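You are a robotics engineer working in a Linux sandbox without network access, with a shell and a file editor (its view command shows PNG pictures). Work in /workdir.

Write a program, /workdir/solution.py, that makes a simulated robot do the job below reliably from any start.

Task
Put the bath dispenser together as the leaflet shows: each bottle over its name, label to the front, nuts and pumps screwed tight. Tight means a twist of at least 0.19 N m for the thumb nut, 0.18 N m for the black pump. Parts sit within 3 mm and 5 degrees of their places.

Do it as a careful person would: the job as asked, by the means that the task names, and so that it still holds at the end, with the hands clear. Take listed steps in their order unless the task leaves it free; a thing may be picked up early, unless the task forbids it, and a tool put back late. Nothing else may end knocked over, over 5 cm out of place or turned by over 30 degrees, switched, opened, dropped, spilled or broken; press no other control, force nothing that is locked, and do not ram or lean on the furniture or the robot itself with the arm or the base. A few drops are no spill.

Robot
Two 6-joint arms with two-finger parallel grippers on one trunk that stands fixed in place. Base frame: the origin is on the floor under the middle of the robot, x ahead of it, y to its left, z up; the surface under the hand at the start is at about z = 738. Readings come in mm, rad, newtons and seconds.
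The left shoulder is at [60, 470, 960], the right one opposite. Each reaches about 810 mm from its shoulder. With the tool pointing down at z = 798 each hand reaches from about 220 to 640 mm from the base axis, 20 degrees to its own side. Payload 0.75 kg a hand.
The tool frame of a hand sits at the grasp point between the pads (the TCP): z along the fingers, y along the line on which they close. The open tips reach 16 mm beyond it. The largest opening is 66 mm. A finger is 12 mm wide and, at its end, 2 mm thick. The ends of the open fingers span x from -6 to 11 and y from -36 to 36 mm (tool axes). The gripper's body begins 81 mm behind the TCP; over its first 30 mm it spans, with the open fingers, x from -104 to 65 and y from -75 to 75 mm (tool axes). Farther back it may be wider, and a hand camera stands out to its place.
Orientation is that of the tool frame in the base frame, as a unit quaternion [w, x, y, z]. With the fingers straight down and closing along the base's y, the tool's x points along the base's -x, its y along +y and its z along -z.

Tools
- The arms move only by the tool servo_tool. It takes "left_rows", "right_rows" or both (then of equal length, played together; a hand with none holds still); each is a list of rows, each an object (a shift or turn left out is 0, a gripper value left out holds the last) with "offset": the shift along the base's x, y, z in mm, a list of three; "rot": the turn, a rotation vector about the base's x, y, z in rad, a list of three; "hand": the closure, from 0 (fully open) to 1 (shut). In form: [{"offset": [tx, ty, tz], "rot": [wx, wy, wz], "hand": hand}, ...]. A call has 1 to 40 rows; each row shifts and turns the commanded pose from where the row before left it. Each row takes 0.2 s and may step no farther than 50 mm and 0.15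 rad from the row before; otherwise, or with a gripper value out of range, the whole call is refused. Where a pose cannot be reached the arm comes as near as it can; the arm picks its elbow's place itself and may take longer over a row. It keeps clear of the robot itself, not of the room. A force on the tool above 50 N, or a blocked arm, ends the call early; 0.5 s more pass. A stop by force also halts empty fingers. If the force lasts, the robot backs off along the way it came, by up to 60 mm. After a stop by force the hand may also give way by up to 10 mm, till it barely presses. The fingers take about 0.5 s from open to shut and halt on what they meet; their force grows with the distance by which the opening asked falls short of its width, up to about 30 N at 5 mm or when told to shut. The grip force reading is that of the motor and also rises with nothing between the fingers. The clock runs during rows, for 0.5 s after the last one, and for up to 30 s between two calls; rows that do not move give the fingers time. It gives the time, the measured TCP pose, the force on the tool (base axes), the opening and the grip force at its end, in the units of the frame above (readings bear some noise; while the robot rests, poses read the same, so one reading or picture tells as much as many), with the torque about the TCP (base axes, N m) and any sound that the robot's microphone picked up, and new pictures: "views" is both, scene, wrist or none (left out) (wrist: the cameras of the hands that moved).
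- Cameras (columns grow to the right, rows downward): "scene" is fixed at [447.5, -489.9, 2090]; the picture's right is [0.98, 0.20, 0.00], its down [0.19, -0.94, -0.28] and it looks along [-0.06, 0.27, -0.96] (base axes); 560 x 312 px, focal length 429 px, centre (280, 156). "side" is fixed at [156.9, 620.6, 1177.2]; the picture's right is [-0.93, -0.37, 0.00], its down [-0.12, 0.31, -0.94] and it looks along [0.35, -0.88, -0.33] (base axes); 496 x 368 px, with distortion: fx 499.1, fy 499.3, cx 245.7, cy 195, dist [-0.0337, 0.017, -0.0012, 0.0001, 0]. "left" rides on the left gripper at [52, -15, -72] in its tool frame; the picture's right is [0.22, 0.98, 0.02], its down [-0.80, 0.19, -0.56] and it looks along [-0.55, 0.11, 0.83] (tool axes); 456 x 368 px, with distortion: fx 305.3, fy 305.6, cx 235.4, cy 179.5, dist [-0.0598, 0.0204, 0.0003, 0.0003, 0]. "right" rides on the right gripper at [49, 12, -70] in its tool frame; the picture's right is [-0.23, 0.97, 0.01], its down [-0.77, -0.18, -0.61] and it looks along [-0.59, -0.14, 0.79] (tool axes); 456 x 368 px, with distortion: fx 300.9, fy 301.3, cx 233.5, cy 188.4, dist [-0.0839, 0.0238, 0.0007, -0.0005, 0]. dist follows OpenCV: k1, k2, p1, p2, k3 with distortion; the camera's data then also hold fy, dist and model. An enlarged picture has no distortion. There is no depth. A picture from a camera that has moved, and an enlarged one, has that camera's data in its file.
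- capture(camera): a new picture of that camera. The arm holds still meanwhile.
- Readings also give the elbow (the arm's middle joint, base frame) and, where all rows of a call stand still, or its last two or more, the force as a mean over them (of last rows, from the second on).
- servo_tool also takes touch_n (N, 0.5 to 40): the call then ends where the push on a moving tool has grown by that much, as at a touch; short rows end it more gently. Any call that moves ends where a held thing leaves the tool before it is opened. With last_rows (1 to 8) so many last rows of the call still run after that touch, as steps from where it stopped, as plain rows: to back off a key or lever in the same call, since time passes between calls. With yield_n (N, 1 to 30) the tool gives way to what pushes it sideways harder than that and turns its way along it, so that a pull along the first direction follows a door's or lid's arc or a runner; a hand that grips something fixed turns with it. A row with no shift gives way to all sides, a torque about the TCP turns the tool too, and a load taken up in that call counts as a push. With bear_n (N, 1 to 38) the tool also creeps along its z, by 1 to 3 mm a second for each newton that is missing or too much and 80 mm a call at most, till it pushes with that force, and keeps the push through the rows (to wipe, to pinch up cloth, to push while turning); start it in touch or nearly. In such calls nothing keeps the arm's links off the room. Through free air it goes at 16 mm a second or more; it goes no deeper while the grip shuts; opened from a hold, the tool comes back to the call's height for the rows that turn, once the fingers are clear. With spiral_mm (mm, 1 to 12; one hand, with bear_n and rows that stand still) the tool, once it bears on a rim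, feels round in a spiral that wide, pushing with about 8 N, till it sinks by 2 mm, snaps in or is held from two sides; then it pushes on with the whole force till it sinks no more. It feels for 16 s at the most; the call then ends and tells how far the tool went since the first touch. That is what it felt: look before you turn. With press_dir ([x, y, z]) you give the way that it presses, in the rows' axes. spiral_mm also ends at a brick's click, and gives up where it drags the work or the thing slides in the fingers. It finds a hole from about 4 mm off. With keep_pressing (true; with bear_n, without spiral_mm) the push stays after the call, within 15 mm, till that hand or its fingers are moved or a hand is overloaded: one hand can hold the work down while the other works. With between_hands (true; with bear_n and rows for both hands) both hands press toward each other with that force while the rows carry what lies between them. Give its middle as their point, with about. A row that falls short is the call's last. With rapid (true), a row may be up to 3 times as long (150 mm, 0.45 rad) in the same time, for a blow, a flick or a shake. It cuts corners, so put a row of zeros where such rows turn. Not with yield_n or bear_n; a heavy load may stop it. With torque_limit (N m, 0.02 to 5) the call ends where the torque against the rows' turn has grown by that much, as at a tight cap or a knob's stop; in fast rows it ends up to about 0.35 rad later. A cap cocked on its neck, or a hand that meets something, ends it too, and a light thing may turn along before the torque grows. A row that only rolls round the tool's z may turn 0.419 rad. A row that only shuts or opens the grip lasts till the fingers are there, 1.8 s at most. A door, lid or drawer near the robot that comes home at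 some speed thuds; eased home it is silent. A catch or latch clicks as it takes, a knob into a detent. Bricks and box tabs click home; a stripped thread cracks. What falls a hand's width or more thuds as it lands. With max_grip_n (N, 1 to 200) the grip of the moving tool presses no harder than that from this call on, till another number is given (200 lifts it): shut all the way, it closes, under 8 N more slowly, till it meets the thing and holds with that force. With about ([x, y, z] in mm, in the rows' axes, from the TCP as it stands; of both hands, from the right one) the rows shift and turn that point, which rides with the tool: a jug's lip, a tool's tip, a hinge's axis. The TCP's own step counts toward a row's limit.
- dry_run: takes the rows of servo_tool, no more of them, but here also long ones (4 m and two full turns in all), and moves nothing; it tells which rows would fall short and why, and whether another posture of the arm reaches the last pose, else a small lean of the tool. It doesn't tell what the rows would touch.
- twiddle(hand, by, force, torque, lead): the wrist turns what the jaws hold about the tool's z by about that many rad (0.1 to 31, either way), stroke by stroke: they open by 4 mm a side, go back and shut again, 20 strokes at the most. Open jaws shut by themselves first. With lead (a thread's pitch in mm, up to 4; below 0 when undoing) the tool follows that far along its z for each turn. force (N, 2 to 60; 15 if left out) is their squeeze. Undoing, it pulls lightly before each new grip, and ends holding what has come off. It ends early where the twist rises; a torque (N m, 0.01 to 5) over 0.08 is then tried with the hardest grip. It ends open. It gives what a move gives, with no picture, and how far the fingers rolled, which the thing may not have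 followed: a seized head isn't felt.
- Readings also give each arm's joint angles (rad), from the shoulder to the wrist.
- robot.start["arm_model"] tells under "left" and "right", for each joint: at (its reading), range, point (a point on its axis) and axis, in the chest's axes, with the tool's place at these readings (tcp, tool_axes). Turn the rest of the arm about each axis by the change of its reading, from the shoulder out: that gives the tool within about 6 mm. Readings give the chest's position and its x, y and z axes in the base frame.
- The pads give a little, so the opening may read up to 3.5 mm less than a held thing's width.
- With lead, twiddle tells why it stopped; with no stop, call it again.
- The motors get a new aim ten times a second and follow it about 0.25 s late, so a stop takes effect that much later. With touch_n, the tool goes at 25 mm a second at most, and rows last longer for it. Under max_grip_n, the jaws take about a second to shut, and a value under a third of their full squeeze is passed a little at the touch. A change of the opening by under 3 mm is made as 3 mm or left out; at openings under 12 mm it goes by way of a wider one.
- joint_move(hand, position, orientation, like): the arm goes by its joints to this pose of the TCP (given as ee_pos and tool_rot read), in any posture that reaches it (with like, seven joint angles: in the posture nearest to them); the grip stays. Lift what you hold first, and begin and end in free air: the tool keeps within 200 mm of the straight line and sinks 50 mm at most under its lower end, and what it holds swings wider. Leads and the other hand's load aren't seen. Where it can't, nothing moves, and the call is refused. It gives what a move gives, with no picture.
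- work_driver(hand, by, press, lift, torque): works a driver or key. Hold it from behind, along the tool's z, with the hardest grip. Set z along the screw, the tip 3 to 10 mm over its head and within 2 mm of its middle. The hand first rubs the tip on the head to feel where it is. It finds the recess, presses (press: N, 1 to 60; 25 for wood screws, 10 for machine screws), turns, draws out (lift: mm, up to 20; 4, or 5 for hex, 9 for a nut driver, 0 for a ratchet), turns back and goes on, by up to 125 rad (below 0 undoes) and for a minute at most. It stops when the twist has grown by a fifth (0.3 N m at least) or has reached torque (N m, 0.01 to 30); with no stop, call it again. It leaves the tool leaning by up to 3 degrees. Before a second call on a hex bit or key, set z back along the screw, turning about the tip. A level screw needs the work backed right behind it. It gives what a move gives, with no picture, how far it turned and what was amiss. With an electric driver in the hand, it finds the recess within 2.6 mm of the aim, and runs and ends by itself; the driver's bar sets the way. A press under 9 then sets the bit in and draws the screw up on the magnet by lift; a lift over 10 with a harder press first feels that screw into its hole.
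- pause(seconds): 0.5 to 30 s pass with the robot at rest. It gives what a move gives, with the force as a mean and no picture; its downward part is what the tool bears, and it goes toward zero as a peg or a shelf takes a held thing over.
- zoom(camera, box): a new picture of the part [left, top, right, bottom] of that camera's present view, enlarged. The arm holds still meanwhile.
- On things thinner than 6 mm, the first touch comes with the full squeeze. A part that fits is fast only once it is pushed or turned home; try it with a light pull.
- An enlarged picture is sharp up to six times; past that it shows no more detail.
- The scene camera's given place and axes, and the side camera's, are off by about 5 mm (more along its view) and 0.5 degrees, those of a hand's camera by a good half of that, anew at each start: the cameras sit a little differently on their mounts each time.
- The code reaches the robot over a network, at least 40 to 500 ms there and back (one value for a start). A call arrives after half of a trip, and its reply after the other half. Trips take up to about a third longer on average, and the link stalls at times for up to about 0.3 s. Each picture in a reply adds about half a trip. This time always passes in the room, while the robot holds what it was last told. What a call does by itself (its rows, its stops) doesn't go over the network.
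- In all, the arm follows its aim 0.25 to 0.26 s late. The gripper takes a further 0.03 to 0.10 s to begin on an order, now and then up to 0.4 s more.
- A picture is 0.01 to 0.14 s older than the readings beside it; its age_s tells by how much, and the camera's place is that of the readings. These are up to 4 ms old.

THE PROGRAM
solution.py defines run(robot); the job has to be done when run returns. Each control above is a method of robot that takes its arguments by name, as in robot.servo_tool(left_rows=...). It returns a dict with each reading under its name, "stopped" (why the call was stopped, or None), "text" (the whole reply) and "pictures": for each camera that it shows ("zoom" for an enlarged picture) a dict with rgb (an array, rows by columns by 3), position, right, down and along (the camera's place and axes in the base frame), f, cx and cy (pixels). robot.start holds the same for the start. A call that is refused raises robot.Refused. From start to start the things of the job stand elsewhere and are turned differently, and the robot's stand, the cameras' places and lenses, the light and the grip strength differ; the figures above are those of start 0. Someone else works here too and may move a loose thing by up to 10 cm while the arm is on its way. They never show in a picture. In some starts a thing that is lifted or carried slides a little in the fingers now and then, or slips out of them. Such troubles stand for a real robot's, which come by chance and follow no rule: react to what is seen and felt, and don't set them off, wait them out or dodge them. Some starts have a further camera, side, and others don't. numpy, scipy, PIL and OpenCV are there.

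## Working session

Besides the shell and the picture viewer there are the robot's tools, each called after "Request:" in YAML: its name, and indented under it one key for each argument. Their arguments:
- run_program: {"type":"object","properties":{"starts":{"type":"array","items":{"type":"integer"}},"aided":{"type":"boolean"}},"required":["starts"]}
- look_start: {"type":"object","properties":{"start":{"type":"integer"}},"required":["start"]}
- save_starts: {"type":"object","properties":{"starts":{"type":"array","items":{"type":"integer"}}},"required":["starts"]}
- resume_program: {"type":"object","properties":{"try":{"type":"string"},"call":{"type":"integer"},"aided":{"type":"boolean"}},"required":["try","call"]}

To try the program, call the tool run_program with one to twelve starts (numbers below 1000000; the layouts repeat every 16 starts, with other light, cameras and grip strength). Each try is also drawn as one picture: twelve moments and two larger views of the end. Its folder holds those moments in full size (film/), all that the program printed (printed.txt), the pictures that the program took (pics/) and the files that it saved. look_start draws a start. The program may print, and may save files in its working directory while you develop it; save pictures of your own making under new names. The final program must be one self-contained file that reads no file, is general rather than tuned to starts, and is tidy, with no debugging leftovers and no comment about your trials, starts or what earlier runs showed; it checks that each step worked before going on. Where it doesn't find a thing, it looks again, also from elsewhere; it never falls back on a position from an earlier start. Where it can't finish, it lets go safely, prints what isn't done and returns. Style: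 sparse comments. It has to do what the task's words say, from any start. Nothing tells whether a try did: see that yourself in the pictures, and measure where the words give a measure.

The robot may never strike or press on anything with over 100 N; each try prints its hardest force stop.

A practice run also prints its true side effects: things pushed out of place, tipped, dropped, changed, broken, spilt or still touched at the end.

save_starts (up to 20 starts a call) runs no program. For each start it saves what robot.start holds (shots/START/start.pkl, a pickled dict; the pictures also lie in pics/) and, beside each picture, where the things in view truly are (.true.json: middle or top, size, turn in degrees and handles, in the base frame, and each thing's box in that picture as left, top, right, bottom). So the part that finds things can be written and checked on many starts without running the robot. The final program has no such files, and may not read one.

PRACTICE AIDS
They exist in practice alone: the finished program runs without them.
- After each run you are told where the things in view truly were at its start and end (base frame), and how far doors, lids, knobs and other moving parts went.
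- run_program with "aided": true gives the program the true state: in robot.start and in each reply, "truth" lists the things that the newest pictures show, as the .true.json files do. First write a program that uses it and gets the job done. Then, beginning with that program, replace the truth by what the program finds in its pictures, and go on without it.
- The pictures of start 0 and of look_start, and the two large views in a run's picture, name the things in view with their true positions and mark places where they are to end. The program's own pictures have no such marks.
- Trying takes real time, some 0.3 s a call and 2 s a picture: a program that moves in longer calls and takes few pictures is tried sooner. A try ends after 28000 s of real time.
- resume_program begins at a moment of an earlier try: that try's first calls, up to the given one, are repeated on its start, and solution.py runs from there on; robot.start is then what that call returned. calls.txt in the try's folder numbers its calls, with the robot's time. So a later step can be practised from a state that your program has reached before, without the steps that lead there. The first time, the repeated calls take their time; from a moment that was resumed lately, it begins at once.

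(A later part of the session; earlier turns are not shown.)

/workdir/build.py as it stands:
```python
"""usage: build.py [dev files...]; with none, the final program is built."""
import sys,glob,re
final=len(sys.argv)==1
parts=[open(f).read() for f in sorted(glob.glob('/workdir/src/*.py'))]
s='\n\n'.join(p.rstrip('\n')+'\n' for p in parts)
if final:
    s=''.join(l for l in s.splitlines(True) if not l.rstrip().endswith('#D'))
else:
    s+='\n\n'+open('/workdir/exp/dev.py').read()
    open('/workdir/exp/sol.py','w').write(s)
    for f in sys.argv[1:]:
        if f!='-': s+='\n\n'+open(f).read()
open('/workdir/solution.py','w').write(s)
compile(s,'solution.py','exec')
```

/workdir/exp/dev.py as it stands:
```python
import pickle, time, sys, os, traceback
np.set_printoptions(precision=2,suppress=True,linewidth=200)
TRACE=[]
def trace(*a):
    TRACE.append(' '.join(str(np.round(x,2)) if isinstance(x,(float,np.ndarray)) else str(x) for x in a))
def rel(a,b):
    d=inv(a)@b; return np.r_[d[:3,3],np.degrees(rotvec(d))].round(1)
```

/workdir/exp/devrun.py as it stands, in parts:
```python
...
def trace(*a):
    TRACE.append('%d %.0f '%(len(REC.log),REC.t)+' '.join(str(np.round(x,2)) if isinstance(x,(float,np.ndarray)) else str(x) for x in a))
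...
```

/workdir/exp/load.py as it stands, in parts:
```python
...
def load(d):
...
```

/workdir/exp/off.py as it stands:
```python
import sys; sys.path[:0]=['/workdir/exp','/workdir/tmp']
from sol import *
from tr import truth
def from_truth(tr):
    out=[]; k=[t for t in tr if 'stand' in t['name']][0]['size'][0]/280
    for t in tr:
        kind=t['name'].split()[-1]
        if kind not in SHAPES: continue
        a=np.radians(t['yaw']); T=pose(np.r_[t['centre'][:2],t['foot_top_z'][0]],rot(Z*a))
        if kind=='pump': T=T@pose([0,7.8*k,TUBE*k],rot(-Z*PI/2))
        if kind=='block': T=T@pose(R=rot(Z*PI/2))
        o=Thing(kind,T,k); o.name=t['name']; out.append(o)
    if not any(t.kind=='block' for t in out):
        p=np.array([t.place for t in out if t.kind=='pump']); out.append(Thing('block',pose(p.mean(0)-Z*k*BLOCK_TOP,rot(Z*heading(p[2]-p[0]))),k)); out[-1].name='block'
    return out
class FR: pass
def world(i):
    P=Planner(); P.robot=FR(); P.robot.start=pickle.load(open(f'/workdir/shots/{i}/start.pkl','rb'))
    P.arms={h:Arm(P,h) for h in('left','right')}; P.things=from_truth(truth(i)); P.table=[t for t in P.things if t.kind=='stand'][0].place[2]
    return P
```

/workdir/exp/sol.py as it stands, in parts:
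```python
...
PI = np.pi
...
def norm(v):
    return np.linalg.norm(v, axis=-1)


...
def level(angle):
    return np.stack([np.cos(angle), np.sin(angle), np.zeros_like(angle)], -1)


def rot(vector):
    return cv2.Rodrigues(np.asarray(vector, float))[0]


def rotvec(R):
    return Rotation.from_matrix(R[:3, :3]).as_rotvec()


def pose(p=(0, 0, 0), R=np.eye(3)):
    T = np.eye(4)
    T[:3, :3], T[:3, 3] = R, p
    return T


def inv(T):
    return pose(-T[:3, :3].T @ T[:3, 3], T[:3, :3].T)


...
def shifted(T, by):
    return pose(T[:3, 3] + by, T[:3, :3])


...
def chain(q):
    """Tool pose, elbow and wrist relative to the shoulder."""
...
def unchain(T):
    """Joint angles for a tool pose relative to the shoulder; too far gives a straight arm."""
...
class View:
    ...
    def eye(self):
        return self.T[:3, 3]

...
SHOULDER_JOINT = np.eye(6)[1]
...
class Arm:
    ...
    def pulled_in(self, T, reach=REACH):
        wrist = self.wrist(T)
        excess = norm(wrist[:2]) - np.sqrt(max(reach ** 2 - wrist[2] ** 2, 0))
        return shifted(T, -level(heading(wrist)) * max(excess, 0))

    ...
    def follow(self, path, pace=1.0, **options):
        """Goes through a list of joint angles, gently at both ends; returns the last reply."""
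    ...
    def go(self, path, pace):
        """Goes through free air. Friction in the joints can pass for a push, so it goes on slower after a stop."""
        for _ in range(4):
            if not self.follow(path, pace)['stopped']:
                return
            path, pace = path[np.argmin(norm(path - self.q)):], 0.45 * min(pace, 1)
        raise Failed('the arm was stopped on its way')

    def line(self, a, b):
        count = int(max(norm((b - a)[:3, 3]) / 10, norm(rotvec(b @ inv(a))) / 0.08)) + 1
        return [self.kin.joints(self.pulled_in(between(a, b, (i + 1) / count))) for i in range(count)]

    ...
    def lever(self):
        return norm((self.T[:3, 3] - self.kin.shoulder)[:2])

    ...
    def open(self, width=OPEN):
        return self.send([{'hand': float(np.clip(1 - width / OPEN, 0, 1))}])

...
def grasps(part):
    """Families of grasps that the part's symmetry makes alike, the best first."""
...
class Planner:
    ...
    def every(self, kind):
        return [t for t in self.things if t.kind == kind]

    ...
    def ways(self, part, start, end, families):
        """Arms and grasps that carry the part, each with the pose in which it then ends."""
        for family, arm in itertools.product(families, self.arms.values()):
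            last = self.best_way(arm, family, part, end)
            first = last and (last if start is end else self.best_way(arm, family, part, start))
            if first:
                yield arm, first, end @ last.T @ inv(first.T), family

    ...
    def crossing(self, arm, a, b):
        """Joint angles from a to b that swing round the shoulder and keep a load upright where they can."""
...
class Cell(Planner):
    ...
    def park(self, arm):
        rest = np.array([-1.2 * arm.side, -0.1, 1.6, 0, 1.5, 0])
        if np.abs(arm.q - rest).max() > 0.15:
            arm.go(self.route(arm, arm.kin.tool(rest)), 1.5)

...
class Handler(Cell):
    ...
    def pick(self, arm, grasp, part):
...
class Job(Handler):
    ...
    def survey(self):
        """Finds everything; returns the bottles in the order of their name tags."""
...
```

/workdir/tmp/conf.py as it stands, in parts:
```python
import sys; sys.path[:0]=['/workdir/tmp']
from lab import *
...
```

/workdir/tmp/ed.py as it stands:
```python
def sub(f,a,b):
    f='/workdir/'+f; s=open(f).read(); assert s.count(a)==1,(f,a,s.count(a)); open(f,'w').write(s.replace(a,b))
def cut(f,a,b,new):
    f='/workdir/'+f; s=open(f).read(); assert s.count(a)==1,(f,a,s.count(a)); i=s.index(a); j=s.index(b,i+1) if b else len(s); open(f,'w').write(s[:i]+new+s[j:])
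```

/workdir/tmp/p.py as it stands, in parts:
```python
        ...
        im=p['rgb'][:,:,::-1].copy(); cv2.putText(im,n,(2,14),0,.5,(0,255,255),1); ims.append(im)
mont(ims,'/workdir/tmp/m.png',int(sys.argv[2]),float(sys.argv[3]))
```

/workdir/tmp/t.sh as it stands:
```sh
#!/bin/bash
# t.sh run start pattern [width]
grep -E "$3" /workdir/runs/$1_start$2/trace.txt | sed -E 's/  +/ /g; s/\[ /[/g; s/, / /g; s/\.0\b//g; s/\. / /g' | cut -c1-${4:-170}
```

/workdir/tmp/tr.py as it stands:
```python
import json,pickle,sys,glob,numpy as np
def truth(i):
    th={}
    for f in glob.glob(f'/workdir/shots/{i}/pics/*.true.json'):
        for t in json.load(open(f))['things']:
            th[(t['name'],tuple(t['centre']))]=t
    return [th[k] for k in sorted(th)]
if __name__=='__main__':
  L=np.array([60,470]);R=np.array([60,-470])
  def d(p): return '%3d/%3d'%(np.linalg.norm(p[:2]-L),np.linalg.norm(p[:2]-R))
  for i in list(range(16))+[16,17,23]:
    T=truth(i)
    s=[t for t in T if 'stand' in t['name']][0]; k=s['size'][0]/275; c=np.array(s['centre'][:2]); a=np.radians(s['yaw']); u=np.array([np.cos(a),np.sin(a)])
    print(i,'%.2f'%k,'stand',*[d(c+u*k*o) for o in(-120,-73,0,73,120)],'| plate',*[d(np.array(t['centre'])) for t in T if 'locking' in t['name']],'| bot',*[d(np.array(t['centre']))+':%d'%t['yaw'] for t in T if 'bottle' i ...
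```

```bash
cd /workdir && cat > tmp/tau.py <<'E'
import sys; sys.path[:0]=['/workdir/exp']
from off import *
def jac(q):
    T=chain(q)[0]; J=[]
    for e in np.eye(6)*1e-5:
        U=chain(q+e)[0]; J.append(np.r_[(U-T)[:3,3]/1e3,rotvec(U@inv(T))]/1e-5)
    return np.array(J)
def series(run,h):
    L=pickle.load(open(f'/workdir/runs/{run}/log.pkl','rb')); s=1 if h=='right' else -1; out=[]; C=None; sh=np.array([60,-470.*s,960])
    for e in L:
        if e['name']!='servo_tool' or h+'_rows' not in e['args']: continue
        r=e['r']; q=np.array(r[h+'_joint angles'])[[0,1,3,4,5,6]]*[s,1,1,s,1,s]; tau=-jac(q)@np.r_[r[h+'_contact_force'],r[h+'_ft_torque']]
        M=pose(r[h+'_ee_pos'],chain(q)[0][:3,:3])
        if C is not None:
            for row in e['args'][h+'_rows']: C=pose(C[:3,3]+row.get('offset',0*Z),rot(row.get('rot',0*Z))@C[:3,:3])
        if r['stopped']: C=M
        d=unchain(shifted(C,-sh))-q if C is not None else q*np.nan
        out.append(dict(n=e['n'],q=q,tau=tau,d=d,w=r[h+'_grip_width'],gf=r[h+'_grasp_force'],stop=bool(r['stopped']),F=norm(np.array(r[h+'_contact_force'])),z=r[h+'_ee_pos'][2]))
    for a,b in zip(out,out[1:]): b['dq']=b['q']-a['q']
    return out[1:]
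if __name__=='__main__':
  if len(sys.argv)>3 and sys.argv[2] in('left','right'):
    for o in series(*sys.argv[1:3]):
        if int(sys.argv[3])<=o['n']<=int(sys.argv[4]): print(o['n'],o['q'][1:3],'dq',(o['dq'][[0,1,2,4]]*1e3).round().astype(int),'d',(o['d'][[0,1,2,4]]*1e3).round(),'tau',o['tau'][[0,1,2,4]].round(1),round(o['F']),'S'*o['stop'],o['w'])
  else:
    for run in sys.argv[1:]:
      for h in('left','right'):
        S=series(run,h); line=f'{run} {h[0]}'
        for name,sel in(('free',lambda o:o['gf']<12),('bottle',lambda o:o['gf']>20 and 44<o['w']<56)):
            line+=' | '+name
            for j in(1,2):
                for sg in(1,-1):
                    v=[o['tau'][j] for o in S if sel(o) and not o['stop'] and sg*o['dq'][j]>0.004 and abs(o['dq']).max()<0.3 and o['q'][1]>0.6]
                    line+=' %5.1f'%(np.median(v) if v else np.nan)
        print(line)
E
python3 tmp/tau.py $(ls runs | grep -E "^01[5-7]"); python3 tmp/tau.py 017_start9 right 305 336
```

```text
015_start0 l | free   nan   nan   nan   nan | bottle   nan   nan   nan   nan
015_start0 r | free  -0.2   nan  -0.7  -4.5 | bottle  -2.9  -3.2   4.0  -1.1
015_start10 l | free   0.9  -2.7   1.7  -1.9 | bottle  -1.2  -5.1  -4.8  -0.1
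015_start10 r | free   0.3   nan   2.6  -5.3 | bottle  -1.3  -4.0  -0.3  -1.2
015_start12 l | free   nan   nan   nan   nan | bottle   nan   nan   nan   nan
015_start12 r | free   0.4   nan   1.4  -4.8 | bottle   5.6  -4.7   1.4   1.4
015_start13 l | free  -0.2  -3.2   1.9  -3.5 | bottle   0.3  -5.0   nan  -2.5
015_start13 r | free  -0.2  -1.0   0.0  -1.6 | bottle   nan  -2.8   3.9   0.1
015_start3 l | free   1.3  -3.3   nan  -1.5 | bottle   0.5   7.0   3.6  -0.3
015_start3 r | free  -1.8   nan   nan  -4.2 | bottle   nan  -2.6   3.9  -3.4
015_start5 l | free   0.5  -3.3   0.1  -0.9 | bottle  -0.9  -5.9   nan  -3.6
015_start5 r | free   1.2   nan   1.1  -4.4 | bottle  -1.4  -4.5   4.1  -1.1
015_start6 l | free  -1.0  -3.9   nan  -3.8 | bottle  -1.3  -5.7   0.5  -2.6
015_start6 r | free   nan   nan   nan   nan | bottle   nan   nan   nan   nan
015_start9 l | free   0.3  -3.4   nan  -1.0 | bottle  -3.1   nan   nan  -6.6
015_start9 r | free   0.0   nan   1.3   nan | bottle   nan   nan   nan  -2.4
016_start0 l | free  -2.4   nan   nan  -5.6 | bottle   nan   nan   nan   nan
016_start0 r | free   0.5  -1.4   1.9  -0.7 | bottle   0.6  -4.4   0.7  -1.7
016_start10 l | free   0.7  -1.7   1.6  -0.8 | bottle   1.2  -4.9   0.7  -1.2
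016_start10 r | free   0.3  -3.2   2.1  -1.8 | bottle   nan  -0.3   4.4  -2.8
016_start12 l | free   nan   nan   nan  -5.3 | bottle   nan   nan   nan   nan
016_start12 r | free   0.6  -1.1   3.2  -3.4 | bottle  -1.1  -3.9   0.5  -2.0
016_start13 l | free  -1.8  -3.5   1.0  -5.7 | bottle   3.6  -5.4   2.4  -2.3
016_start13 r | free   3.9   6.8   6.4  -5.3 | bottle   nan   nan   nan   nan
016_start5 l | free   2.4  -3.1   2.0  -0.9 | bottle   2.9  -5.3  -0.7  -1.6
016_start5 r | free   2.0  -3.0   1.3  -1.0 | bottle   0.0   nan   0.8   nan
017_start0 l | free  -1.0  -3.7   2.0  -4.5 | bottle   1.6  -5.0   1.5  -1.9
017_start0 r | free  -0.9   1.0   3.5  -3.6 | bottle   0.8  -4.2   1.1  -1.1
017_start1 l | free  -1.7  -1.0   2.9  -4.8 | bottle   0.5  -6.4   0.6  -1.5
017_start1 r | free   1.8  -2.4   1.3  -0.5 | bottle  -0.7  -1.1   0.1  -2.5
017_start10 l | free  -0.3  -1.0   3.4  -3.2 | bottle   0.3  -4.3   0.6  -1.4
017_start10 r | free   2.0  -3.1   1.8  -3.5 | bottle  -2.1  -5.8   0.9  -2.9
017_start5 l | free  -0.7   0.8   3.2  -3.5 | bottle   0.7  -4.6  -0.4  -1.8
017_start5 r | free   1.9  -2.6   1.3  -1.2 | bottle   0.4  -4.5   0.4  -1.2
017_start8 l | free  -0.3  -3.2   1.5  -4.5 | bottle   0.2  -3.8   0.4  -0.9
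017_start8 r | free  -1.5   1.2   4.2  -4.9 | bottle   0.5  -5.4   0.5  -1.9
017_start9 l | free   1.3  -3.6   2.1  -3.1 | bottle  -1.2  -7.3   0.1  -2.8
017_start9 r | free   1.8  -3.4   1.5  -1.1 | bottle  -3.0  -4.5   3.0  -2.6
306 [0.75 1.09] dq [  0  35  56 -87] d [-2. 16. -5.  6.] tau [0.1 2.6 1.8 0.2] 6  66.0
309 [0.76 1.09] dq [ 0 10  0 -5] d [-2. 15. -5.  0.] tau [-0.2  1.2  0.3 -0.5] 3  66.0
310 [0.77 1.09] dq [ -2  11   0 -14] d [-1. 10.  2. -6.] tau [ 0.   1.3  0.3 -0.6] 4  66.0
311 [0.77 1.1 ] dq [ 0  0  2 -9] d [-1. 10. -0.  3.] tau [0.1 2.9 2.2 0.3] 7  51.2
312 [0.74 1.03] dq [  0 -23 -63 112] d [ -1. -43.  -4.  -3.] tau [-0.6 -7.1 -2.9  1.2] 15  51.2
315 [0.8  0.83] dq [-398   54 -204  129] d [  4. -16.  12. -21.] tau [ 0.4 -5.8 -7.8 -5.1] 25  51.2
320 [0.8  0.88] dq [  6  -1  47 -59] d [  4. -38.  22. -20.] tau [-0.2 -2.1  2.4  3.4] 20  51.2
321 [0.8 0.9] dq [  1  -2  28 -18] d [  4. -48.   1.  -2.] tau [-0.5 -2.9  5.4  6.7] 37  51.2
322 [0.8  0.88] dq [  0   2 -28  23] d [  1. -16.  -8.  -1.] tau [ 0.3 -6.6 -6.4 -2.7] 19  51.2
323 [0.8  0.87] dq [ 0  0 -2  2] d [ 1. -2. -5. -4.] tau [ 0.2 -3.4 -3.5 -1.8] 9  51.2
324 [0.81 0.87] dq [ 0  8  0 -7] d [ 1.  4. -5.  3.] tau [-0.2 -1.8 -1.6 -0.7] 4  51.2
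325 [0.81 0.85] dq [  0   6 -24  29] d [  1. -57.  -7.   2.] tau [ 0.  -7.7 -1.5  3. ] 21  51.2
330 [0.81 0.87] dq [  0  -2  21 -21] d [ -0. -68.   7.  -7.] tau [-0.7 -3.   7.4  9. ] 48  51.2
331 [0.81 0.88] dq [ 0  0  7 -7] d [ 1. -1.  2. -0.] tau [-0.2 -1.4 -0.   0.5] 5 S 51.2
332 [0.81 0.88] dq [ 0  0  2 -7] d [ -1. -49.  -3.   4.] tau [-0.6 -2.9  5.5  6.9] 38  51.2
333 [0.81 0.87] dq [  0   2 -13  16] d [ -2. -61.  -5.  -0.] tau [-0.7 -7.   0.6  4.6] 27  51.2
334 [0.81 0.87] dq [-1 -2  2 -3] d [ -2. -73.  15. -11.] tau [-1.  -4.9  4.9  7.6] 41  51.2
335 [0.81 0.88] dq [ 0  0 11 -7] d [-0.  1. -2.  1.] tau [ 0.1 -1.5 -0.2  0.4] 5 S 51.2
336 [0.81 0.86] dq [  0   0 -18   7] d [ -2. -45.  -2.  -1.] tau [-0.1 -5.   1.4  4.1] 24  51.2
```

```bash
cd /workdir && python3 - <<'E'
import sys; sys.path[:0]=['tmp']
from ed import *
sub('tmp/tau.py',"np.r_[(U-T)[:3,3]/1e3,rotvec(U@inv(T))]","np.r_[(chain(q+e)[2]-chain(q)[2])/1e3,0,0,0]")
sub('tmp/tau.py',"o['tau'][[0,1,2,4]]","o['tau'][[0,1,2]]")
E
python3 tmp/tau.py $(ls runs | grep -E "^017"); python3 tmp/tau.py 017_start9 right 311 340;  python3 tmp/tau.py 017_start9 left 114 128
cat > tmp/pl2.py <<'E'
import sys; sys.path[:0]=['/workdir/tmp']
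from tau import *
im=np.full((800,1200,3),255,np.uint8)
for k,(run,h) in enumerate([('017_start9','right'),('017_start9','left'),('017_start8','left'),('017_start8','right'),('017_start5','right'),('017_start0','right')]):
    ox,oy=k%3*400+260,k//3*400+160; cv2.line(im,(ox-240,oy),(ox+120,oy),(200,200,200)); cv2.line(im,(ox,oy-150),(ox,oy+230),(200,200,200)); cv2.putText(im,run+h,(ox-240,oy-130),0,.5,(0,0,0))
    for v in range(-15,10,5): cv2.putText(im,str(v),(ox,oy-v*15),0,.35,(0,0,0))
    for v in range(-80,41,20): cv2.putText(im,str(v),(ox+v*3,oy),0,.35,(0,0,0))
    for o in series(run,h):
        if np.isfinite(o['d'][1]): cv2.circle(im,(int(ox+3e3*o['d'][1]),int(oy-15*o['tau'][1])),4 if o['gf']>20 and 44<o['w']<56 else 1,(0,0,255) if o['dq'][1]<-.004 else (255,0,0) if o['dq'][1]>.004 else (0,150,0),1)
cv2.imwrite('/workdir/tmp/m.png',im)
E
python3 tmp/pl2.py
```

```text
017_start0 l | free   2.3  -4.2   1.6  -1.3 | bottle   1.2  -5.3   1.1  -2.5
017_start0 r | free   1.8  -3.7   0.5  -0.8 | bottle   1.0  -5.4   0.7  -2.4
017_start1 l | free   2.1  -4.4   0.7  -1.2 | bottle   1.5  -6.4   0.7  -0.5
017_start1 r | free   2.0  -4.4   1.1  -1.0 | bottle   1.1  -6.1  -0.1  -1.6
017_start10 l | free   2.1  -4.2   0.5  -1.0 | bottle   0.8  -5.6   0.3  -0.1
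017_start10 r | free   2.1  -3.5   1.3  -1.6 | bottle  -0.1  -6.9  -0.2  -2.4
017_start5 l | free   1.7  -3.9   0.5  -0.9 | bottle   1.0  -6.8   0.2  -0.8
017_start5 r | free   2.1  -3.8   1.2  -1.5 | bottle   0.8  -5.7   0.2  -0.2
017_start8 l | free   2.1  -4.4   0.5  -1.0 | bottle   0.5  -7.1  -0.1  -1.8
017_start8 r | free   2.0  -3.8   0.7  -1.3 | bottle   0.9  -7.0   0.5  -3.1
017_start9 l | free   2.1  -4.2   1.2  -1.7 | bottle  -0.7  -8.5  -0.3  -3.7
017_start9 r | free   2.1  -4.3   1.3  -1.9 | bottle  -0.9  -7.2  -1.4  -4.0
311 [0.77 1.1 ] dq [ 0  0  2 -9] d [-1. 10. -0.  3.] tau [0.2 2.7 2. ] 7  51.2
312 [0.74 1.03] dq [  0 -23 -63 112] d [ -1. -43.  -4.  -3.] tau [-0.5 -8.3 -4. ] 15  51.2
315 [0.8  0.83] dq [-398   54 -204  129] d [  4. -16.  12. -21.] tau [ 0.1 -0.8 -2.7] 25  51.2
320 [0.8  0.88] dq [  6  -1  47 -59] d [  4. -38.  22. -20.] tau [ 0.1 -5.5 -1. ] 20  51.2
321 [0.8 0.9] dq [  1  -2  28 -18] d [  4. -48.   1.  -2.] tau [ 0.  -9.6 -1.3] 37  51.2
322 [0.8  0.88] dq [  0   2 -28  23] d [  1. -16.  -8.  -1.] tau [ 0.1 -4.  -3.7] 19  51.2
323 [0.8  0.87] dq [ 0  0 -2  2] d [ 1. -2. -5. -4.] tau [ 0.1 -1.7 -1.7] 9  51.2
324 [0.81 0.87] dq [ 0  8  0 -7] d [ 1.  4. -5.  3.] tau [-0.2 -1.1 -0.9] 4  51.2
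325 [0.81 0.85] dq [  0   6 -24  29] d [  1. -57.  -7.   2.] tau [  0.3 -10.7  -4.4] 21  51.2
330 [0.81 0.87] dq [  0  -2  21 -21] d [ -0. -68.   7.  -7.] tau [  0.  -12.   -1.6] 48  51.2
331 [0.81 0.88] dq [ 0  0  7 -7] d [ 1. -1.  2. -0.] tau [-0.1 -1.9 -0.6] 5 S 51.2
332 [0.81 0.88] dq [ 0  0  2 -7] d [ -1. -49.  -3.   4.] tau [-0.1 -9.8 -1.5] 38  51.2
333 [0.81 0.87] dq [  0   2 -13  16] d [ -2. -61.  -5.  -0.] tau [ -0.3 -11.6  -4. ] 27  51.2
334 [0.81 0.87] dq [-1 -2  2 -3] d [ -2. -73.  15. -11.] tau [ -0.5 -12.5  -2.7] 41  51.2
335 [0.81 0.88] dq [ 0  0 11 -7] d [-0.  1. -2.  1.] tau [ 0.2 -2.  -0.6] 5 S 51.2
336 [0.81 0.86] dq [  0   0 -18   7] d [ -2. -45.  -2.  -1.] tau [ 0.3 -9.1 -2.7] 24  51.2
337 [0.81 0.87] dq [0 0 4 0] d [  1. -56.  16.  -9.] tau [  0.1 -10.   -1.4] 40  51.2
338 [0.81 0.89] dq [  3   0  28 -16] d [ 0.  1. -3.  3.] tau [-0.3 -1.6 -0.3] 6 S 51.2
339 [0.81 0.87] dq [  0   2 -27  17] d [ -3. -50.  -2.  -4.] tau [-0.5 -9.7 -4.4] 17  51.2
340 [0.81 0.9 ] dq [ -3  -2  30 -22] d [-0. -0. -1.  1.] tau [ 0.1 -1.9 -0.5] 6 S 51.2
114 [0.79 1.03] dq [ -4  -2  22 -26] d [nan nan nan nan] tau [-0.2 -3.6  1.2] 25  66.0
115 [0.79 1.04] dq [  0   0  18 -26] d [nan nan nan nan] tau [-0.2  2.1  1.7] 6  66.0
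116 [0.8  1.04] dq [0 2 0 0] d [nan nan nan nan] tau [0.4 2.4 0.2] 9  51.2
117 [0.79 1.  ] dq [  0  -2 -44  94] d [nan nan nan nan] tau [  0.5 -13.3  -4.5] 29  51.2
120 [0.8  0.99] dq [  0   2 -10  64] d [ 0. -2.  3. -1.] tau [-0.4 -0.6 -0.1] 2 S 51.2
121 [0.8 1. ] dq [  0   0  10 -24] d [ 0.  1. -4.  2.] tau [-0.3 -1.4 -0.3] 4 S 51.2
122 [0.79 1.  ] dq [ 0 -2  0  7] d [ 0.  2. -3.  1.] tau [-0.2 -1.3 -0.2] 4 S 51.2
123 [0.79 1.  ] dq [  0  -2   2 -12] d [ 0.  1. -2.  1.] tau [ 0.  -0.9 -0.1] 3 S 51.2
125 [0.8 1. ] dq [ 0  7  2 -4] d [ 0.  6. -7.  5.] tau [-0.3 -1.  -0.1] 3  51.2
126 [0.81 1.01] dq [ 0 11  5 -3] d [  0.  10. -12.   8.] tau [-0.1 -0.4 -1.3] 9  51.2
127 [0.81 1.01] dq [ 0  2 -2  0] d [  0.  23. -11.   9.] tau [-0.1  3.9  1.7] 7  51.2
128 [0.81 1.01] dq [0 0 0 0] d [  0.   1. -11.   9.] tau [-0.3  0.2  0.4] 3  51.2
```

View /workdir/tmp/m.png

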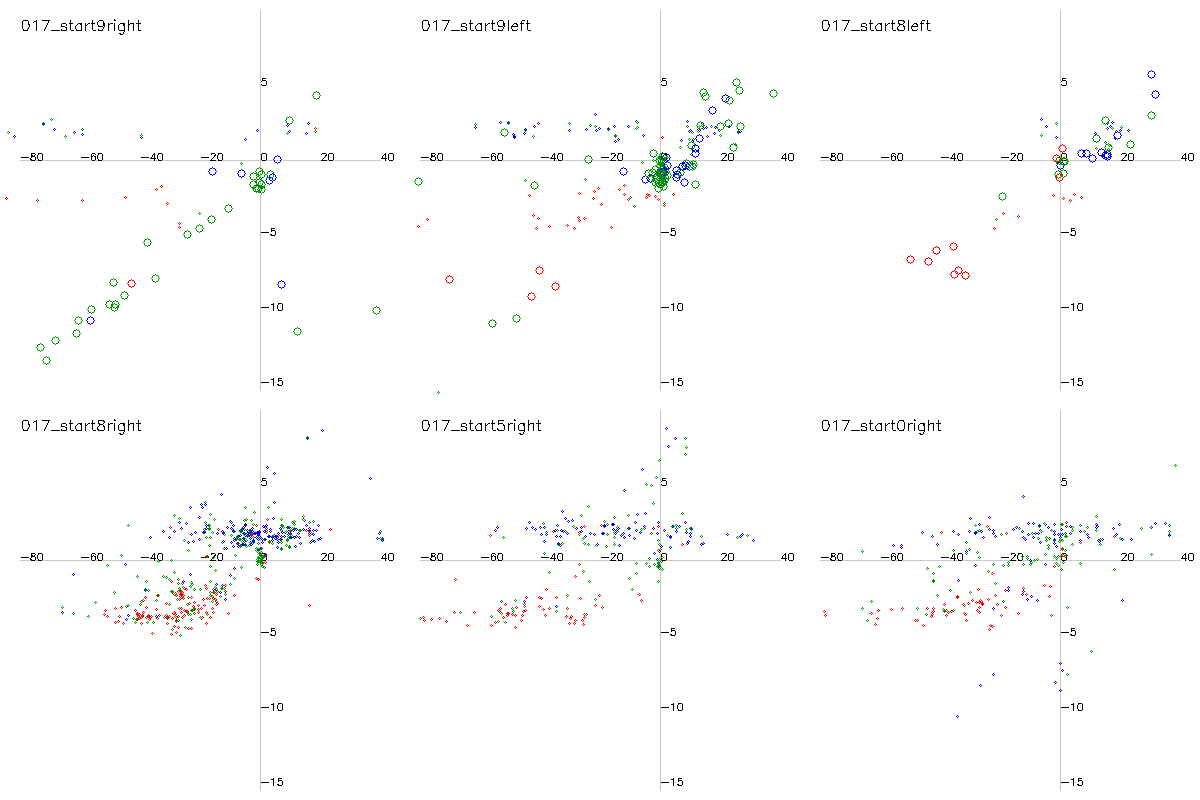

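```bash
cd /workdir
cat > exp/e8.py <<'E'
def G(q): return 6.86*np.sin(q[1]+0.169)+4.19*np.sin(q[1]+q[2])+1.13*np.sin(q[1]+q[2]+q[4])
def tau(arm):
    w=chain(arm.q)[2]/1e3; return -np.cross(w,arm.force)@level(arm.q[0]+PI/2)
def probe(J,arm,tag):
    for q1 in (0.3,0.5,0.6,0.7,0.8,0.9,1.0,1.1,1.2):
        q2=max(0.6,1.5-q1); q=np.array([0,q1,q2,0,2.4-q1-q2,0])
        arm.follow(J.crossing(type('A',(),dict(held=None)),arm.q,q-0.04*SHOULDER_JOINT),0.5); arm.follow([q],0.3); d=tau(arm); a=arm.q; lev=arm.lever()
        r=arm.follow([arm.q-0.06*SHOULDER_JOINT-0.015*np.eye(6)[2]],0.12)
        trace('PROBE',tag,'q1 %.2f G %.2f lever %.0f down %.1f up %.1f moved %.0f'%(a[1],G(a),lev,d,tau(arm),1e3*(a-arm.q)[1]),bool(r['stopped']),'G after %.2f'%G(arm.q))
        if (a-arm.q)[1]<0.006: break
        arm.play[1]=-0.06+(a-arm.q)[1]-0.015
def main(robot):
    J=Job(robot); J.survey(); arm=J.arms['left']; b=min(J.every('bottle'),key=lambda t:norm(t.place-arm.kin.shoulder)); trace('PROBE k',b.scale)
    probe(J,arm,'free'); arm.follow([np.array([0,arm.q[1],arm.q[2],0,1.5,0])],0.5); J.park(arm)
    _,g,_,_=next(w for w in J.ways(b,b.T,b.T,grasps(b)) if w[0] is arm)
    J.pick(arm,g,b); arm.go(arm.line(arm.T,arm.pulled_in(shifted(arm.T,200*Z),480)),0.5)
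    probe(J,arm,'load')
E
python3 build.py exp/e8.py exp/devrun.py
```

```text
(no output)
```

Request:
run_program:
  starts: [9,25,41,57,8,26,14,1]
  aided: true

```text
start 9: the program ran to its end; ended at 271 s after 145 calls; force stops 0; side effects: disp conditioner is still touched; picture: runs/018_start9/film.png
truly, at the start (base frame, mm): shampoo bottle middle [529.0, 194.0, 816.0], turned -110.0 degrees; conditioner bottle middle [385.0, 102.0, 816.0], turned -97.0 degrees; body wash bottle middle [612.0, 126.0, 816.0], turned 160.0 degrees; locking plate middle [630.0, -190.0, 760.0], turned -110.0 degrees; thumb nut middle [332.0, -159.0, 754.0], turned -44.0 degrees; thumb nut middle [452.0, -325.0, 754.0], turned -113.0 degrees; black pump middle [429.0, -490.0, 833.0], turned 28.0 degrees; black pump middle [502.0, -458.0, 833.0], turned 24.0 degrees; black pump middle [575.0, -426.0, 833.0], turned 24.0 degrees; slate dispenser stand middle [498.0, -134.0, 818.0], turned -95.0 degrees; plate rest middle [630.0, -194.0, 751.0], turned -92.0 degrees
truly, at the end (base frame, mm): shampoo bottle middle [529.0, 194.0, 816.0], turned -110.0 degrees; conditioner bottle middle [713.0, 471.0, 1064.0], turned -92.0 degrees; body wash bottle middle [612.0, 126.0, 816.0], turned 160.0 degrees; locking plate middle [630.0, -190.0, 760.0], turned -110.0 degrees; thumb nut middle [332.0, -159.0, 754.0], turned -44.0 degrees; thumb nut middle [452.0, -325.0, 754.0], turned -113.0 degrees; black pump middle [429.0, -490.0, 833.0], turned 28.0 degrees; black pump middle [502.0, -458.0, 833.0], turned 24.0 degrees; black pump middle [575.0, -426.0, 833.0], turned 24.0 degrees
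real 206

start 25: the program ran to its end; ended at 275 s after 155 calls; force stops 1, the hardest at 50 N; side effects: disp conditioner is still touched; picture: runs/018_start25/film.png
truly, at the start (base frame, mm): shampoo bottle middle [529.0, 194.0, 816.0], turned -110.0 degrees; conditioner bottle middle [385.0, 102.0, 816.0], turned -97.0 degrees; body wash bottle middle [612.0, 126.0, 816.0], turned 160.0 degrees; locking plate middle [630.0, -190.0, 760.0], turned -110.0 degrees; thumb nut middle [332.0, -159.0, 754.0], turned -44.0 degrees; thumb nut middle [452.0, -325.0, 754.0], turned -113.0 degrees; black pump middle [429.0, -490.0, 833.0], turned 28.0 degrees; black pump middle [502.0, -458.0, 833.0], turned 24.0 degrees; black pump middle [575.0, -426.0, 833.0], turned 24.0 degrees; pump block middle [499.0, -450.0, 801.0], turned -66.0 degrees; slate dispenser stand middle [498.0, -134.0, 818.0], turned -95.0 degrees; plate rest middle [630.0, -194.0, 751.0], turned -92.0 degrees
truly, at the end (base frame, mm): shampoo bottle middle [529.0, 194.0, 816.0], turned -110.0 degrees; conditioner bottle middle [789.0, 469.0, 969.0], turned 178.0 degrees; body wash bottle middle [612.0, 126.0, 816.0], turned 160.0 degrees; locking plate middle [630.0, -190.0, 760.0], turned -110.0 degrees; thumb nut middle [332.0, -159.0, 754.0], turned -44.0 degrees; thumb nut middle [452.0, -325.0, 754.0], turned -113.0 degrees; black pump middle [429.0, -490.0, 833.0], turned 28.0 degrees; black pump middle [502.0, -458.0, 833.0], turned 24.0 degrees; black pump middle [575.0, -426.0, 833.0], turned 24.0 degrees
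real 217

start 41: the program ran to its end; ended at 321 s after 165 calls; force stops 2, the hardest at 50 N; side effects: disp conditioner is still touched; picture: runs/018_start41/film.png
truly, at the start (base frame, mm): shampoo bottle middle [529.0, 194.0, 816.0], turned -110.0 degrees; conditioner bottle middle [385.0, 102.0, 816.0], turned -97.0 degrees; body wash bottle middle [612.0, 126.0, 816.0], turned 160.0 degrees; locking plate middle [630.0, -189.0, 760.0], turned -110.0 degrees; thumb nut middle [332.0, -159.0, 754.0], turned -44.0 degrees; thumb nut middle [452.0, -325.0, 754.0], turned -113.0 degrees; black pump middle [429.0, -490.0, 833.0], turned 28.0 degrees; black pump middle [502.0, -458.0, 833.0], turned 24.0 degrees; black pump middle [576.0, -426.0, 833.0], turned 24.0 degrees; slate dispenser stand middle [498.0, -133.0, 818.0], turned -95.0 degrees; pump block middle [499.0, -450.0, 801.0], turned -66.0 degrees; plate rest middle [631.0, -194.0, 751.0], turned -92.0 degrees
truly, at the end (base frame, mm): shampoo bottle middle [529.0, 194.0, 816.0], turned -110.0 degrees; conditioner bottle middle [805.0, 468.0, 821.0], turned 177.0 degrees; body wash bottle middle [612.0, 126.0, 816.0], turned 160.0 degrees; locking plate middle [630.0, -189.0, 760.0], turned -110.0 degrees; thumb nut middle [332.0, -159.0, 754.0], turned -44.0 degrees; thumb nut middle [452.0, -325.0, 754.0], turned -113.0 degrees; black pump middle [429.0, -490.0, 833.0], turned 28.0 degrees; black pump middle [502.0, -458.0, 833.0], turned 24.0 degrees; black pump middle [576.0, -426.0, 833.0], turned 24.0 degrees
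real 253

start 57: the program ran to its end; ended at 340 s after 167 calls; force stops 1, the hardest at 50 N; side effects: disp conditioner is still touched; picture: runs/018_start57/film.png
truly, at the start (base frame, mm): shampoo bottle middle [529.0, 194.0, 816.0], turned -110.0 degrees; conditioner bottle middle [385.0, 102.0, 816.0], turned -97.0 degrees; body wash bottle middle [612.0, 126.0, 816.0], turned 160.0 degrees; locking plate middle [630.0, -190.0, 760.0], turned -110.0 degrees; thumb nut middle [332.0, -159.0, 754.0], turned -44.0 degrees; thumb nut middle [452.0, -325.0, 754.0], turned -113.0 degrees; black pump middle [429.0, -490.0, 833.0], turned 28.0 degrees; black pump middle [502.0, -458.0, 833.0], turned 24.0 degrees; black pump middle [575.0, -426.0, 833.0], turned 24.0 degrees; pump block middle [499.0, -450.0, 801.0], turned -66.0 degrees; slate dispenser stand middle [498.0, -134.0, 818.0], turned -95.0 degrees; plate rest middle [630.0, -194.0, 751.0], turned -92.0 degrees
truly, at the end (base frame, mm): shampoo bottle middle [529.0, 194.0, 816.0], turned -110.0 degrees; conditioner bottle middle [817.0, 468.0, 802.0], turned 157.0 degrees; body wash bottle middle [612.0, 126.0, 816.0], turned 160.0 degrees; locking plate middle [630.0, -190.0, 760.0], turned -110.0 degrees; thumb nut middle [332.0, -159.0, 754.0], turned -44.0 degrees; thumb nut middle [452.0, -325.0, 754.0], turned -113.0 degrees; black pump middle [429.0, -490.0, 833.0], turned 28.0 degrees; black pump middle [502.0, -458.0, 833.0], turned 24.0 degrees; black pump middle [575.0, -426.0, 833.0], turned 24.0 degrees
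real 257

start 8: the program ran to its end; ended at 325 s after 162 calls; force stops 1, the hardest at 50 N; side effects: disp shampoo is still touched; picture: runs/018_start8/film.png
truly, at the start (base frame, mm): shampoo bottle middle [501.0, 150.0, 814.0], turned -65.0 degrees; conditioner bottle middle [549.0, 39.0, 814.0], turned 107.0 degrees; body wash bottle middle [452.0, 66.0, 814.0], turned -106.0 degrees; locking plate middle [532.0, -263.0, 759.0], turned -119.0 degrees; thumb nut middle [342.0, -366.0, 753.0], turned -107.0 degrees; thumb nut middle [303.0, -322.0, 753.0], turned 103.0 degrees; black pump middle [280.0, -495.0, 830.0], turned 10.0 degrees; black pump middle [357.0, -482.0, 830.0], turned 10.0 degrees; black pump middle [433.0, -469.0, 830.0], turned 10.0 degrees; pump block middle [355.0, -474.0, 799.0], turned -80.0 degrees; slate dispenser stand middle [426.0, -181.0, 815.0], turned -135.0 degrees; plate rest middle [529.0, -265.0, 751.0], turned -115.0 degrees
truly, at the end (base frame, mm): shampoo bottle middle [786.0, 463.0, 962.0], turned -91.0 degrees; conditioner bottle middle [549.0, 39.0, 814.0], turned 107.0 degrees; body wash bottle middle [452.0, 66.0, 814.0], turned -106.0 degrees; locking plate middle [532.0, -263.0, 759.0], turned -119.0 degrees; thumb nut middle [342.0, -366.0, 753.0], turned -107.0 degrees; thumb nut middle [303.0, -322.0, 753.0], turned 103.0 degrees; black pump middle [280.0, -495.0, 830.0], turned 10.0 degrees; black pump middle [357.0, -482.0, 830.0], turned 10.0 degrees; black pump middle [433.0, -469.0, 830.0], turned 10.0 degrees
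real 243

start 26: the program ran to its end; ended at 275 s after 157 calls; force stops 1, the hardest at 50 N; side effects: disp body wash is still touched; picture: runs/018_start26/film.png
truly, at the start (base frame, mm): shampoo bottle middle [460.0, 174.0, 803.0], turned -77.0 degrees; conditioner bottle middle [568.0, 252.0, 803.0], turned -51.0 degrees; body wash bottle middle [353.0, 199.0, 803.0], turned -23.0 degrees; locking plate middle [616.0, 42.0, 748.0], turned -92.0 degrees; thumb nut middle [401.0, -204.0, 741.0], turned -92.0 degrees; thumb nut middle [642.0, -172.0, 741.0], turned -111.0 degrees; black pump middle [424.0, -391.0, 819.0], turned 26.0 degrees; black pump middle [496.0, -357.0, 819.0], turned 26.0 degrees; black pump middle [567.0, -322.0, 819.0], turned 26.0 degrees; slate dispenser stand middle [482.0, -32.0, 804.0], turned -86.0 degrees; pump block middle [492.0, -349.0, 788.0], turned -64.0 degrees; plate rest middle [613.0, 40.0, 739.0], turned -73.0 degrees
truly, at the end (base frame, mm): shampoo bottle middle [460.0, 174.0, 803.0], turned -77.0 degrees; conditioner bottle middle [568.0, 252.0, 803.0], turned -51.0 degrees; body wash bottle middle [770.0, 469.0, 985.0], turned -92.0 degrees; locking plate middle [616.0, 42.0, 748.0], turned -92.0 degrees; thumb nut middle [401.0, -204.0, 741.0], turned -92.0 degrees; thumb nut middle [642.0, -172.0, 741.0], turned -111.0 degrees; black pump middle [424.0, -391.0, 819.0], turned 26.0 degrees; black pump middle [496.0, -357.0, 819.0], turned 26.0 degrees; black pump middle [567.0, -322.0, 819.0], turned 26.0 degrees
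real 217

start 14: the program ran to its end; ended at 300 s after 154 calls; force stops 1, the hardest at 50 N; side effects: disp shampoo is still touched; picture: runs/018_start14/film.png
truly, at the start (base frame, mm): shampoo bottle middle [508.0, 214.0, 798.0], turned -55.0 degrees; conditioner bottle middle [665.0, 33.0, 798.0], turned 122.0 degrees; body wash bottle middle [392.0, 3.0, 798.0], turned 70.0 degrees; locking plate middle [590.0, -244.0, 749.0], turned 65.0 degrees; thumb nut middle [466.0, -345.0, 743.0], turned -122.0 degrees; thumb nut middle [403.0, -199.0, 743.0], turned -88.0 degrees; black pump middle [378.0, -427.0, 812.0], turned -16.0 degrees; black pump middle [446.0, -446.0, 812.0], turned -16.0 degrees; black pump middle [513.0, -465.0, 812.0], turned -16.0 degrees; pump block middle [448.0, -439.0, 785.0], turned -106.0 degrees; slate dispenser stand middle [521.0, -140.0, 799.0], turned -108.0 degrees; plate rest middle [593.0, -243.0, 741.0], turned -104.0 degrees
truly, at the end (base frame, mm): shampoo bottle middle [770.0, 473.0, 1000.0], turned -90.0 degrees; conditioner bottle middle [665.0, 33.0, 798.0], turned 122.0 degrees; body wash bottle middle [392.0, 3.0, 798.0], turned 70.0 degrees; locking plate middle [590.0, -244.0, 749.0], turned 65.0 degrees; thumb nut middle [466.0, -345.0, 743.0], turned -122.0 degrees; thumb nut middle [403.0, -199.0, 743.0], turned -88.0 degrees; black pump middle [378.0, -427.0, 812.0], turned -16.0 degrees; black pump middle [446.0, -446.0, 812.0], turned -16.0 degrees; black pump middle [513.0, -465.0, 812.0], turned -16.0 degrees
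real 227

start 1: the program ran to its end; ended at 304 s after 166 calls; force stops 5, the hardest at 50 N; side effects: disp body wash is still touched; picture: runs/018_start1/film.png
truly, at the start (base frame, mm): shampoo bottle middle [636.0, 143.0, 808.0], turned -92.0 degrees; conditioner bottle middle [545.0, 273.0, 808.0], turned -67.0 degrees; body wash bottle middle [379.0, 121.0, 808.0], turned -179.0 degrees; locking plate middle [596.0, -80.0, 754.0], turned -97.0 degrees; thumb nut middle [358.0, -300.0, 748.0], turned -58.0 degrees; thumb nut middle [492.0, -284.0, 748.0], turned -99.0 degrees; black pump middle [443.0, -405.0, 824.0], turned 8.0 degrees; black pump middle [519.0, -394.0, 824.0], turned 8.0 degrees; black pump middle [595.0, -384.0, 824.0], turned 8.0 degrees; slate dispenser stand middle [478.0, -83.0, 810.0], turned -107.0 degrees; pump block middle [518.0, -386.0, 794.0], turned -82.0 degrees; plate rest middle [591.0, -81.0, 746.0], turned -111.0 degrees; leaflet middle [749.0, -93.0, 863.0], turned -100.0 degrees
truly, at the end (base frame, mm): shampoo bottle middle [636.0, 143.0, 808.0], turned -92.0 degrees; conditioner bottle middle [545.0, 273.0, 808.0], turned -67.0 degrees; body wash bottle middle [810.0, 468.0, 805.0], turned 176.0 degrees; locking plate middle [596.0, -80.0, 754.0], turned -97.0 degrees; thumb nut middle [358.0, -300.0, 748.0], turned -58.0 degrees; thumb nut middle [492.0, -284.0, 748.0], turned -99.0 degrees; black pump middle [443.0, -405.0, 824.0], turned 8.0 degrees; black pump middle [519.0, -394.0, 824.0], turned 8.0 degrees; black pump middle [595.0, -384.0, 824.0], turned 8.0 degrees
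real 238
```

```bash
cd /workdir && tmp/t.sh 018 9 "PROBE" | cut -d' ' -f4-; for s in 25 41 57 8 26 14 1; do echo == $s $(tmp/t.sh 018 $s "PROBE k"| cut -d' ' -f4-); tmp/t.sh 018 $s "PROBE free" | tail -1 | cut -d' ' -f4-; tmp/t.sh 018 $s "PROBE load" | tail -3 | cut -d' ' -f4-; done; python3 tmp/tau.py 018_start9 left 118 135
```

```text
k 1.06
free q1 0.30 G 8.05 lever 581 down 2.4 up -3.1 moved 63 False G after 7.68
free q1 0.50 G 9.19 lever 632 down 1.2 up -3.8 moved 54 False G after 8.91
free q1 0.60 G 9.71 lever 653 down 1.7 up -4.4 moved 54 False G after 9.45
free q1 0.70 G 10.16 lever 673 down 2.7 up -3.9 moved 59 False G after 9.91
free q1 0.81 G 10.61 lever 692 down 1.8 up -3.5 moved 55 False G after 10.40
free q1 0.90 G 10.96 lever 707 down 1.4 up -4.6 moved 50 False G after 10.80
free q1 1.00 G 11.27 lever 720 down 1.9 up -4.2 moved 63 False G after 11.15
free q1 1.10 G 11.47 lever 728 down 1.5 up -3 moved 54 False G after 11.45
free q1 1.19 G 11.55 lever 729 down 2.4 up -4.3 moved 65 False G after 11.58
load q1 0.30 G 8.05 lever 581 down -0.3 up -7.4 moved 42 False G after 7.82
load q1 0.50 G 9.19 lever 631 down -0.6 up -15.1 moved 0 False G after 9.19
== 25 k 1.06
free q1 1.20 G 11.57 lever 730 down 1.9 up -4.4 moved 57 False G after 11.62
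load q1 0.70 G 10.18 lever 674 down 0.2 up -6.5 moved 42 False G after 10.00
load q1 0.80 G 10.61 lever 692 down 0.3 up -6.4 moved 47 False G after 10.43
load q1 0.89 G 10.93 lever 706 down 0.7 up 0.5 moved -2 True G after 10.94
== 41 k 1.06
free q1 1.19 G 11.54 lever 728 down 1.9 up -3.5 moved 59 False G after 11.59
load q1 0.92 G 11.01 lever 708 down 1.1 up -5.7 moved 53 False G after 10.85
load q1 1.00 G 11.25 lever 718 down -0.5 up 0.2 moved 7 True G after 11.26
load q1 1.12 G 11.48 lever 725 down -7.6 up -0.1 moved 2 True G after 11.49
== 57 k 1.06
free q1 1.20 G 11.56 lever 729 down 2.3 up -4.2 moved 60 False G after 11.61
load q1 1.01 G 11.28 lever 720 down 0.6 up -6.1 moved 51 False G after 11.20
load q1 1.10 G 11.47 lever 727 down 1 up -6 moved 40 False G after 11.48
load q1 1.22 G 11.58 lever 728 down 3.8 up -0.5 moved 22 True G after 11.60
== 8 k 1.03
free q1 1.20 G 11.56 lever 731 down 2.1 up -4.5 moved 60 False G after 11.61
load q1 0.71 G 10.20 lever 676 down -0 up -6.7 moved 53 False G after 9.98
load q1 0.80 G 10.60 lever 694 down 0.7 up -7 moved 42 False G after 10.45
load q1 0.90 G 10.96 lever 710 down 0.5 up -0.6 moved -3 True G after 10.96
== 26 k 1.05
free q1 1.21 G 11.59 lever 728 down 2.2 up -3.6 moved 59 False G after 11.64
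load q1 0.60 G 9.71 lever 651 down -0.3 up -6.4 moved 43 False G after 9.51
load q1 0.69 G 10.14 lever 671 down -0.1 up -6.7 moved 36 False G after 9.98
load q1 0.79 G 10.57 lever 688 down -0.7 up -1.3 moved 2 True G after 10.57
== 14 k 0.94
free q1 1.20 G 11.57 lever 734 down 2.2 up -3.9 moved 59 False G after 11.61
load q1 0.60 G 9.71 lever 657 down 0.1 up -6.9 moved 54 False G after 9.46
load q1 0.70 G 10.17 lever 677 down 0.5 up -6.9 moved 42 False G after 9.99
load q1 0.79 G 10.57 lever 695 down 0.1 up -0.8 moved -2 True G after 10.58
== 1 k 1.02
free q1 1.19 G 11.56 lever 726 down 2.3 up -3.7 moved 48 False G after 11.62
load q1 1.02 G 11.28 lever 711 down -1.1 up -8.9 moved 16 False G after 11.31
load q1 1.07 G 11.42 lever 723 down 0.8 up -0.5 moved 7 True G after 11.47
load q1 1.16 G 11.61 lever 736 down 17.3 up -2.7 moved 45 False G after 11.48
118 [1.05 0.63] dq [   0  112   74 -119] d [nan nan nan nan] tau [-0.3  2.1  0.1] 15  66.0
119 [1.1 0.6] dq [  0  47 -35  11] d [nan nan nan nan] tau [ 0.1  1.5 -0.8] 25  66.0
120 [1.04 0.56] dq [  0 -54 -44  16] d [nan nan nan nan] tau [ 0.1 -3.  -1.7] 6  66.0
121 [1.17 0.59] dq [   0  125   38 -114] d [nan nan nan nan] tau [0.6 2.4 0.8] 7  66.0
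122 [1.19 0.62] dq [  0  23  25 -17] d [nan nan nan nan] tau [-0.1  2.4  1.2] 4  66.0
123 [1.13 0.59] dq [  0 -65 -25   0] d [nan nan nan nan] tau [-0.2 -4.3 -0. ] 36  66.0
124 [1.11 0.6 ] dq [  2 -15   6 918] d [nan nan nan nan] tau [ 0.5 -2.2 -0.9] 5  66.0
125 [-0.11  1.61] dq [ 1195 -1220  1007    -9] d [nan nan nan nan] tau [-0.2 -2.   1.2] 12  66.0
126 [0.55 1.32] dq [-2024   660  -283  -216] d [nan nan nan nan] tau [0.2 2.1 1.6] 5  66.0
127 [0.55 1.32] dq [ 0  0  0 -2] d [nan nan nan nan] tau [-0.   2.   1.5] 5  66.0
130 [0.59 1.38] dq [ -9  36  54 -96] d [nan nan nan nan] tau [-0.1  2.   1.6] 5  66.0
133 [0.6  1.38] dq [ 2 12  2 -5] d [nan nan nan nan] tau [-0.4  1.9  1.5] 5  66.0
134 [0.6 1.4] dq [  1   0  19 -28] d [nan nan nan nan] tau [0.5 1.7 1.7] 6  66.0
135 [0.6 1.4] dq [0 2 0 0] d [nan nan nan nan] tau [0.  2.9 1.3] 6  51.6
```

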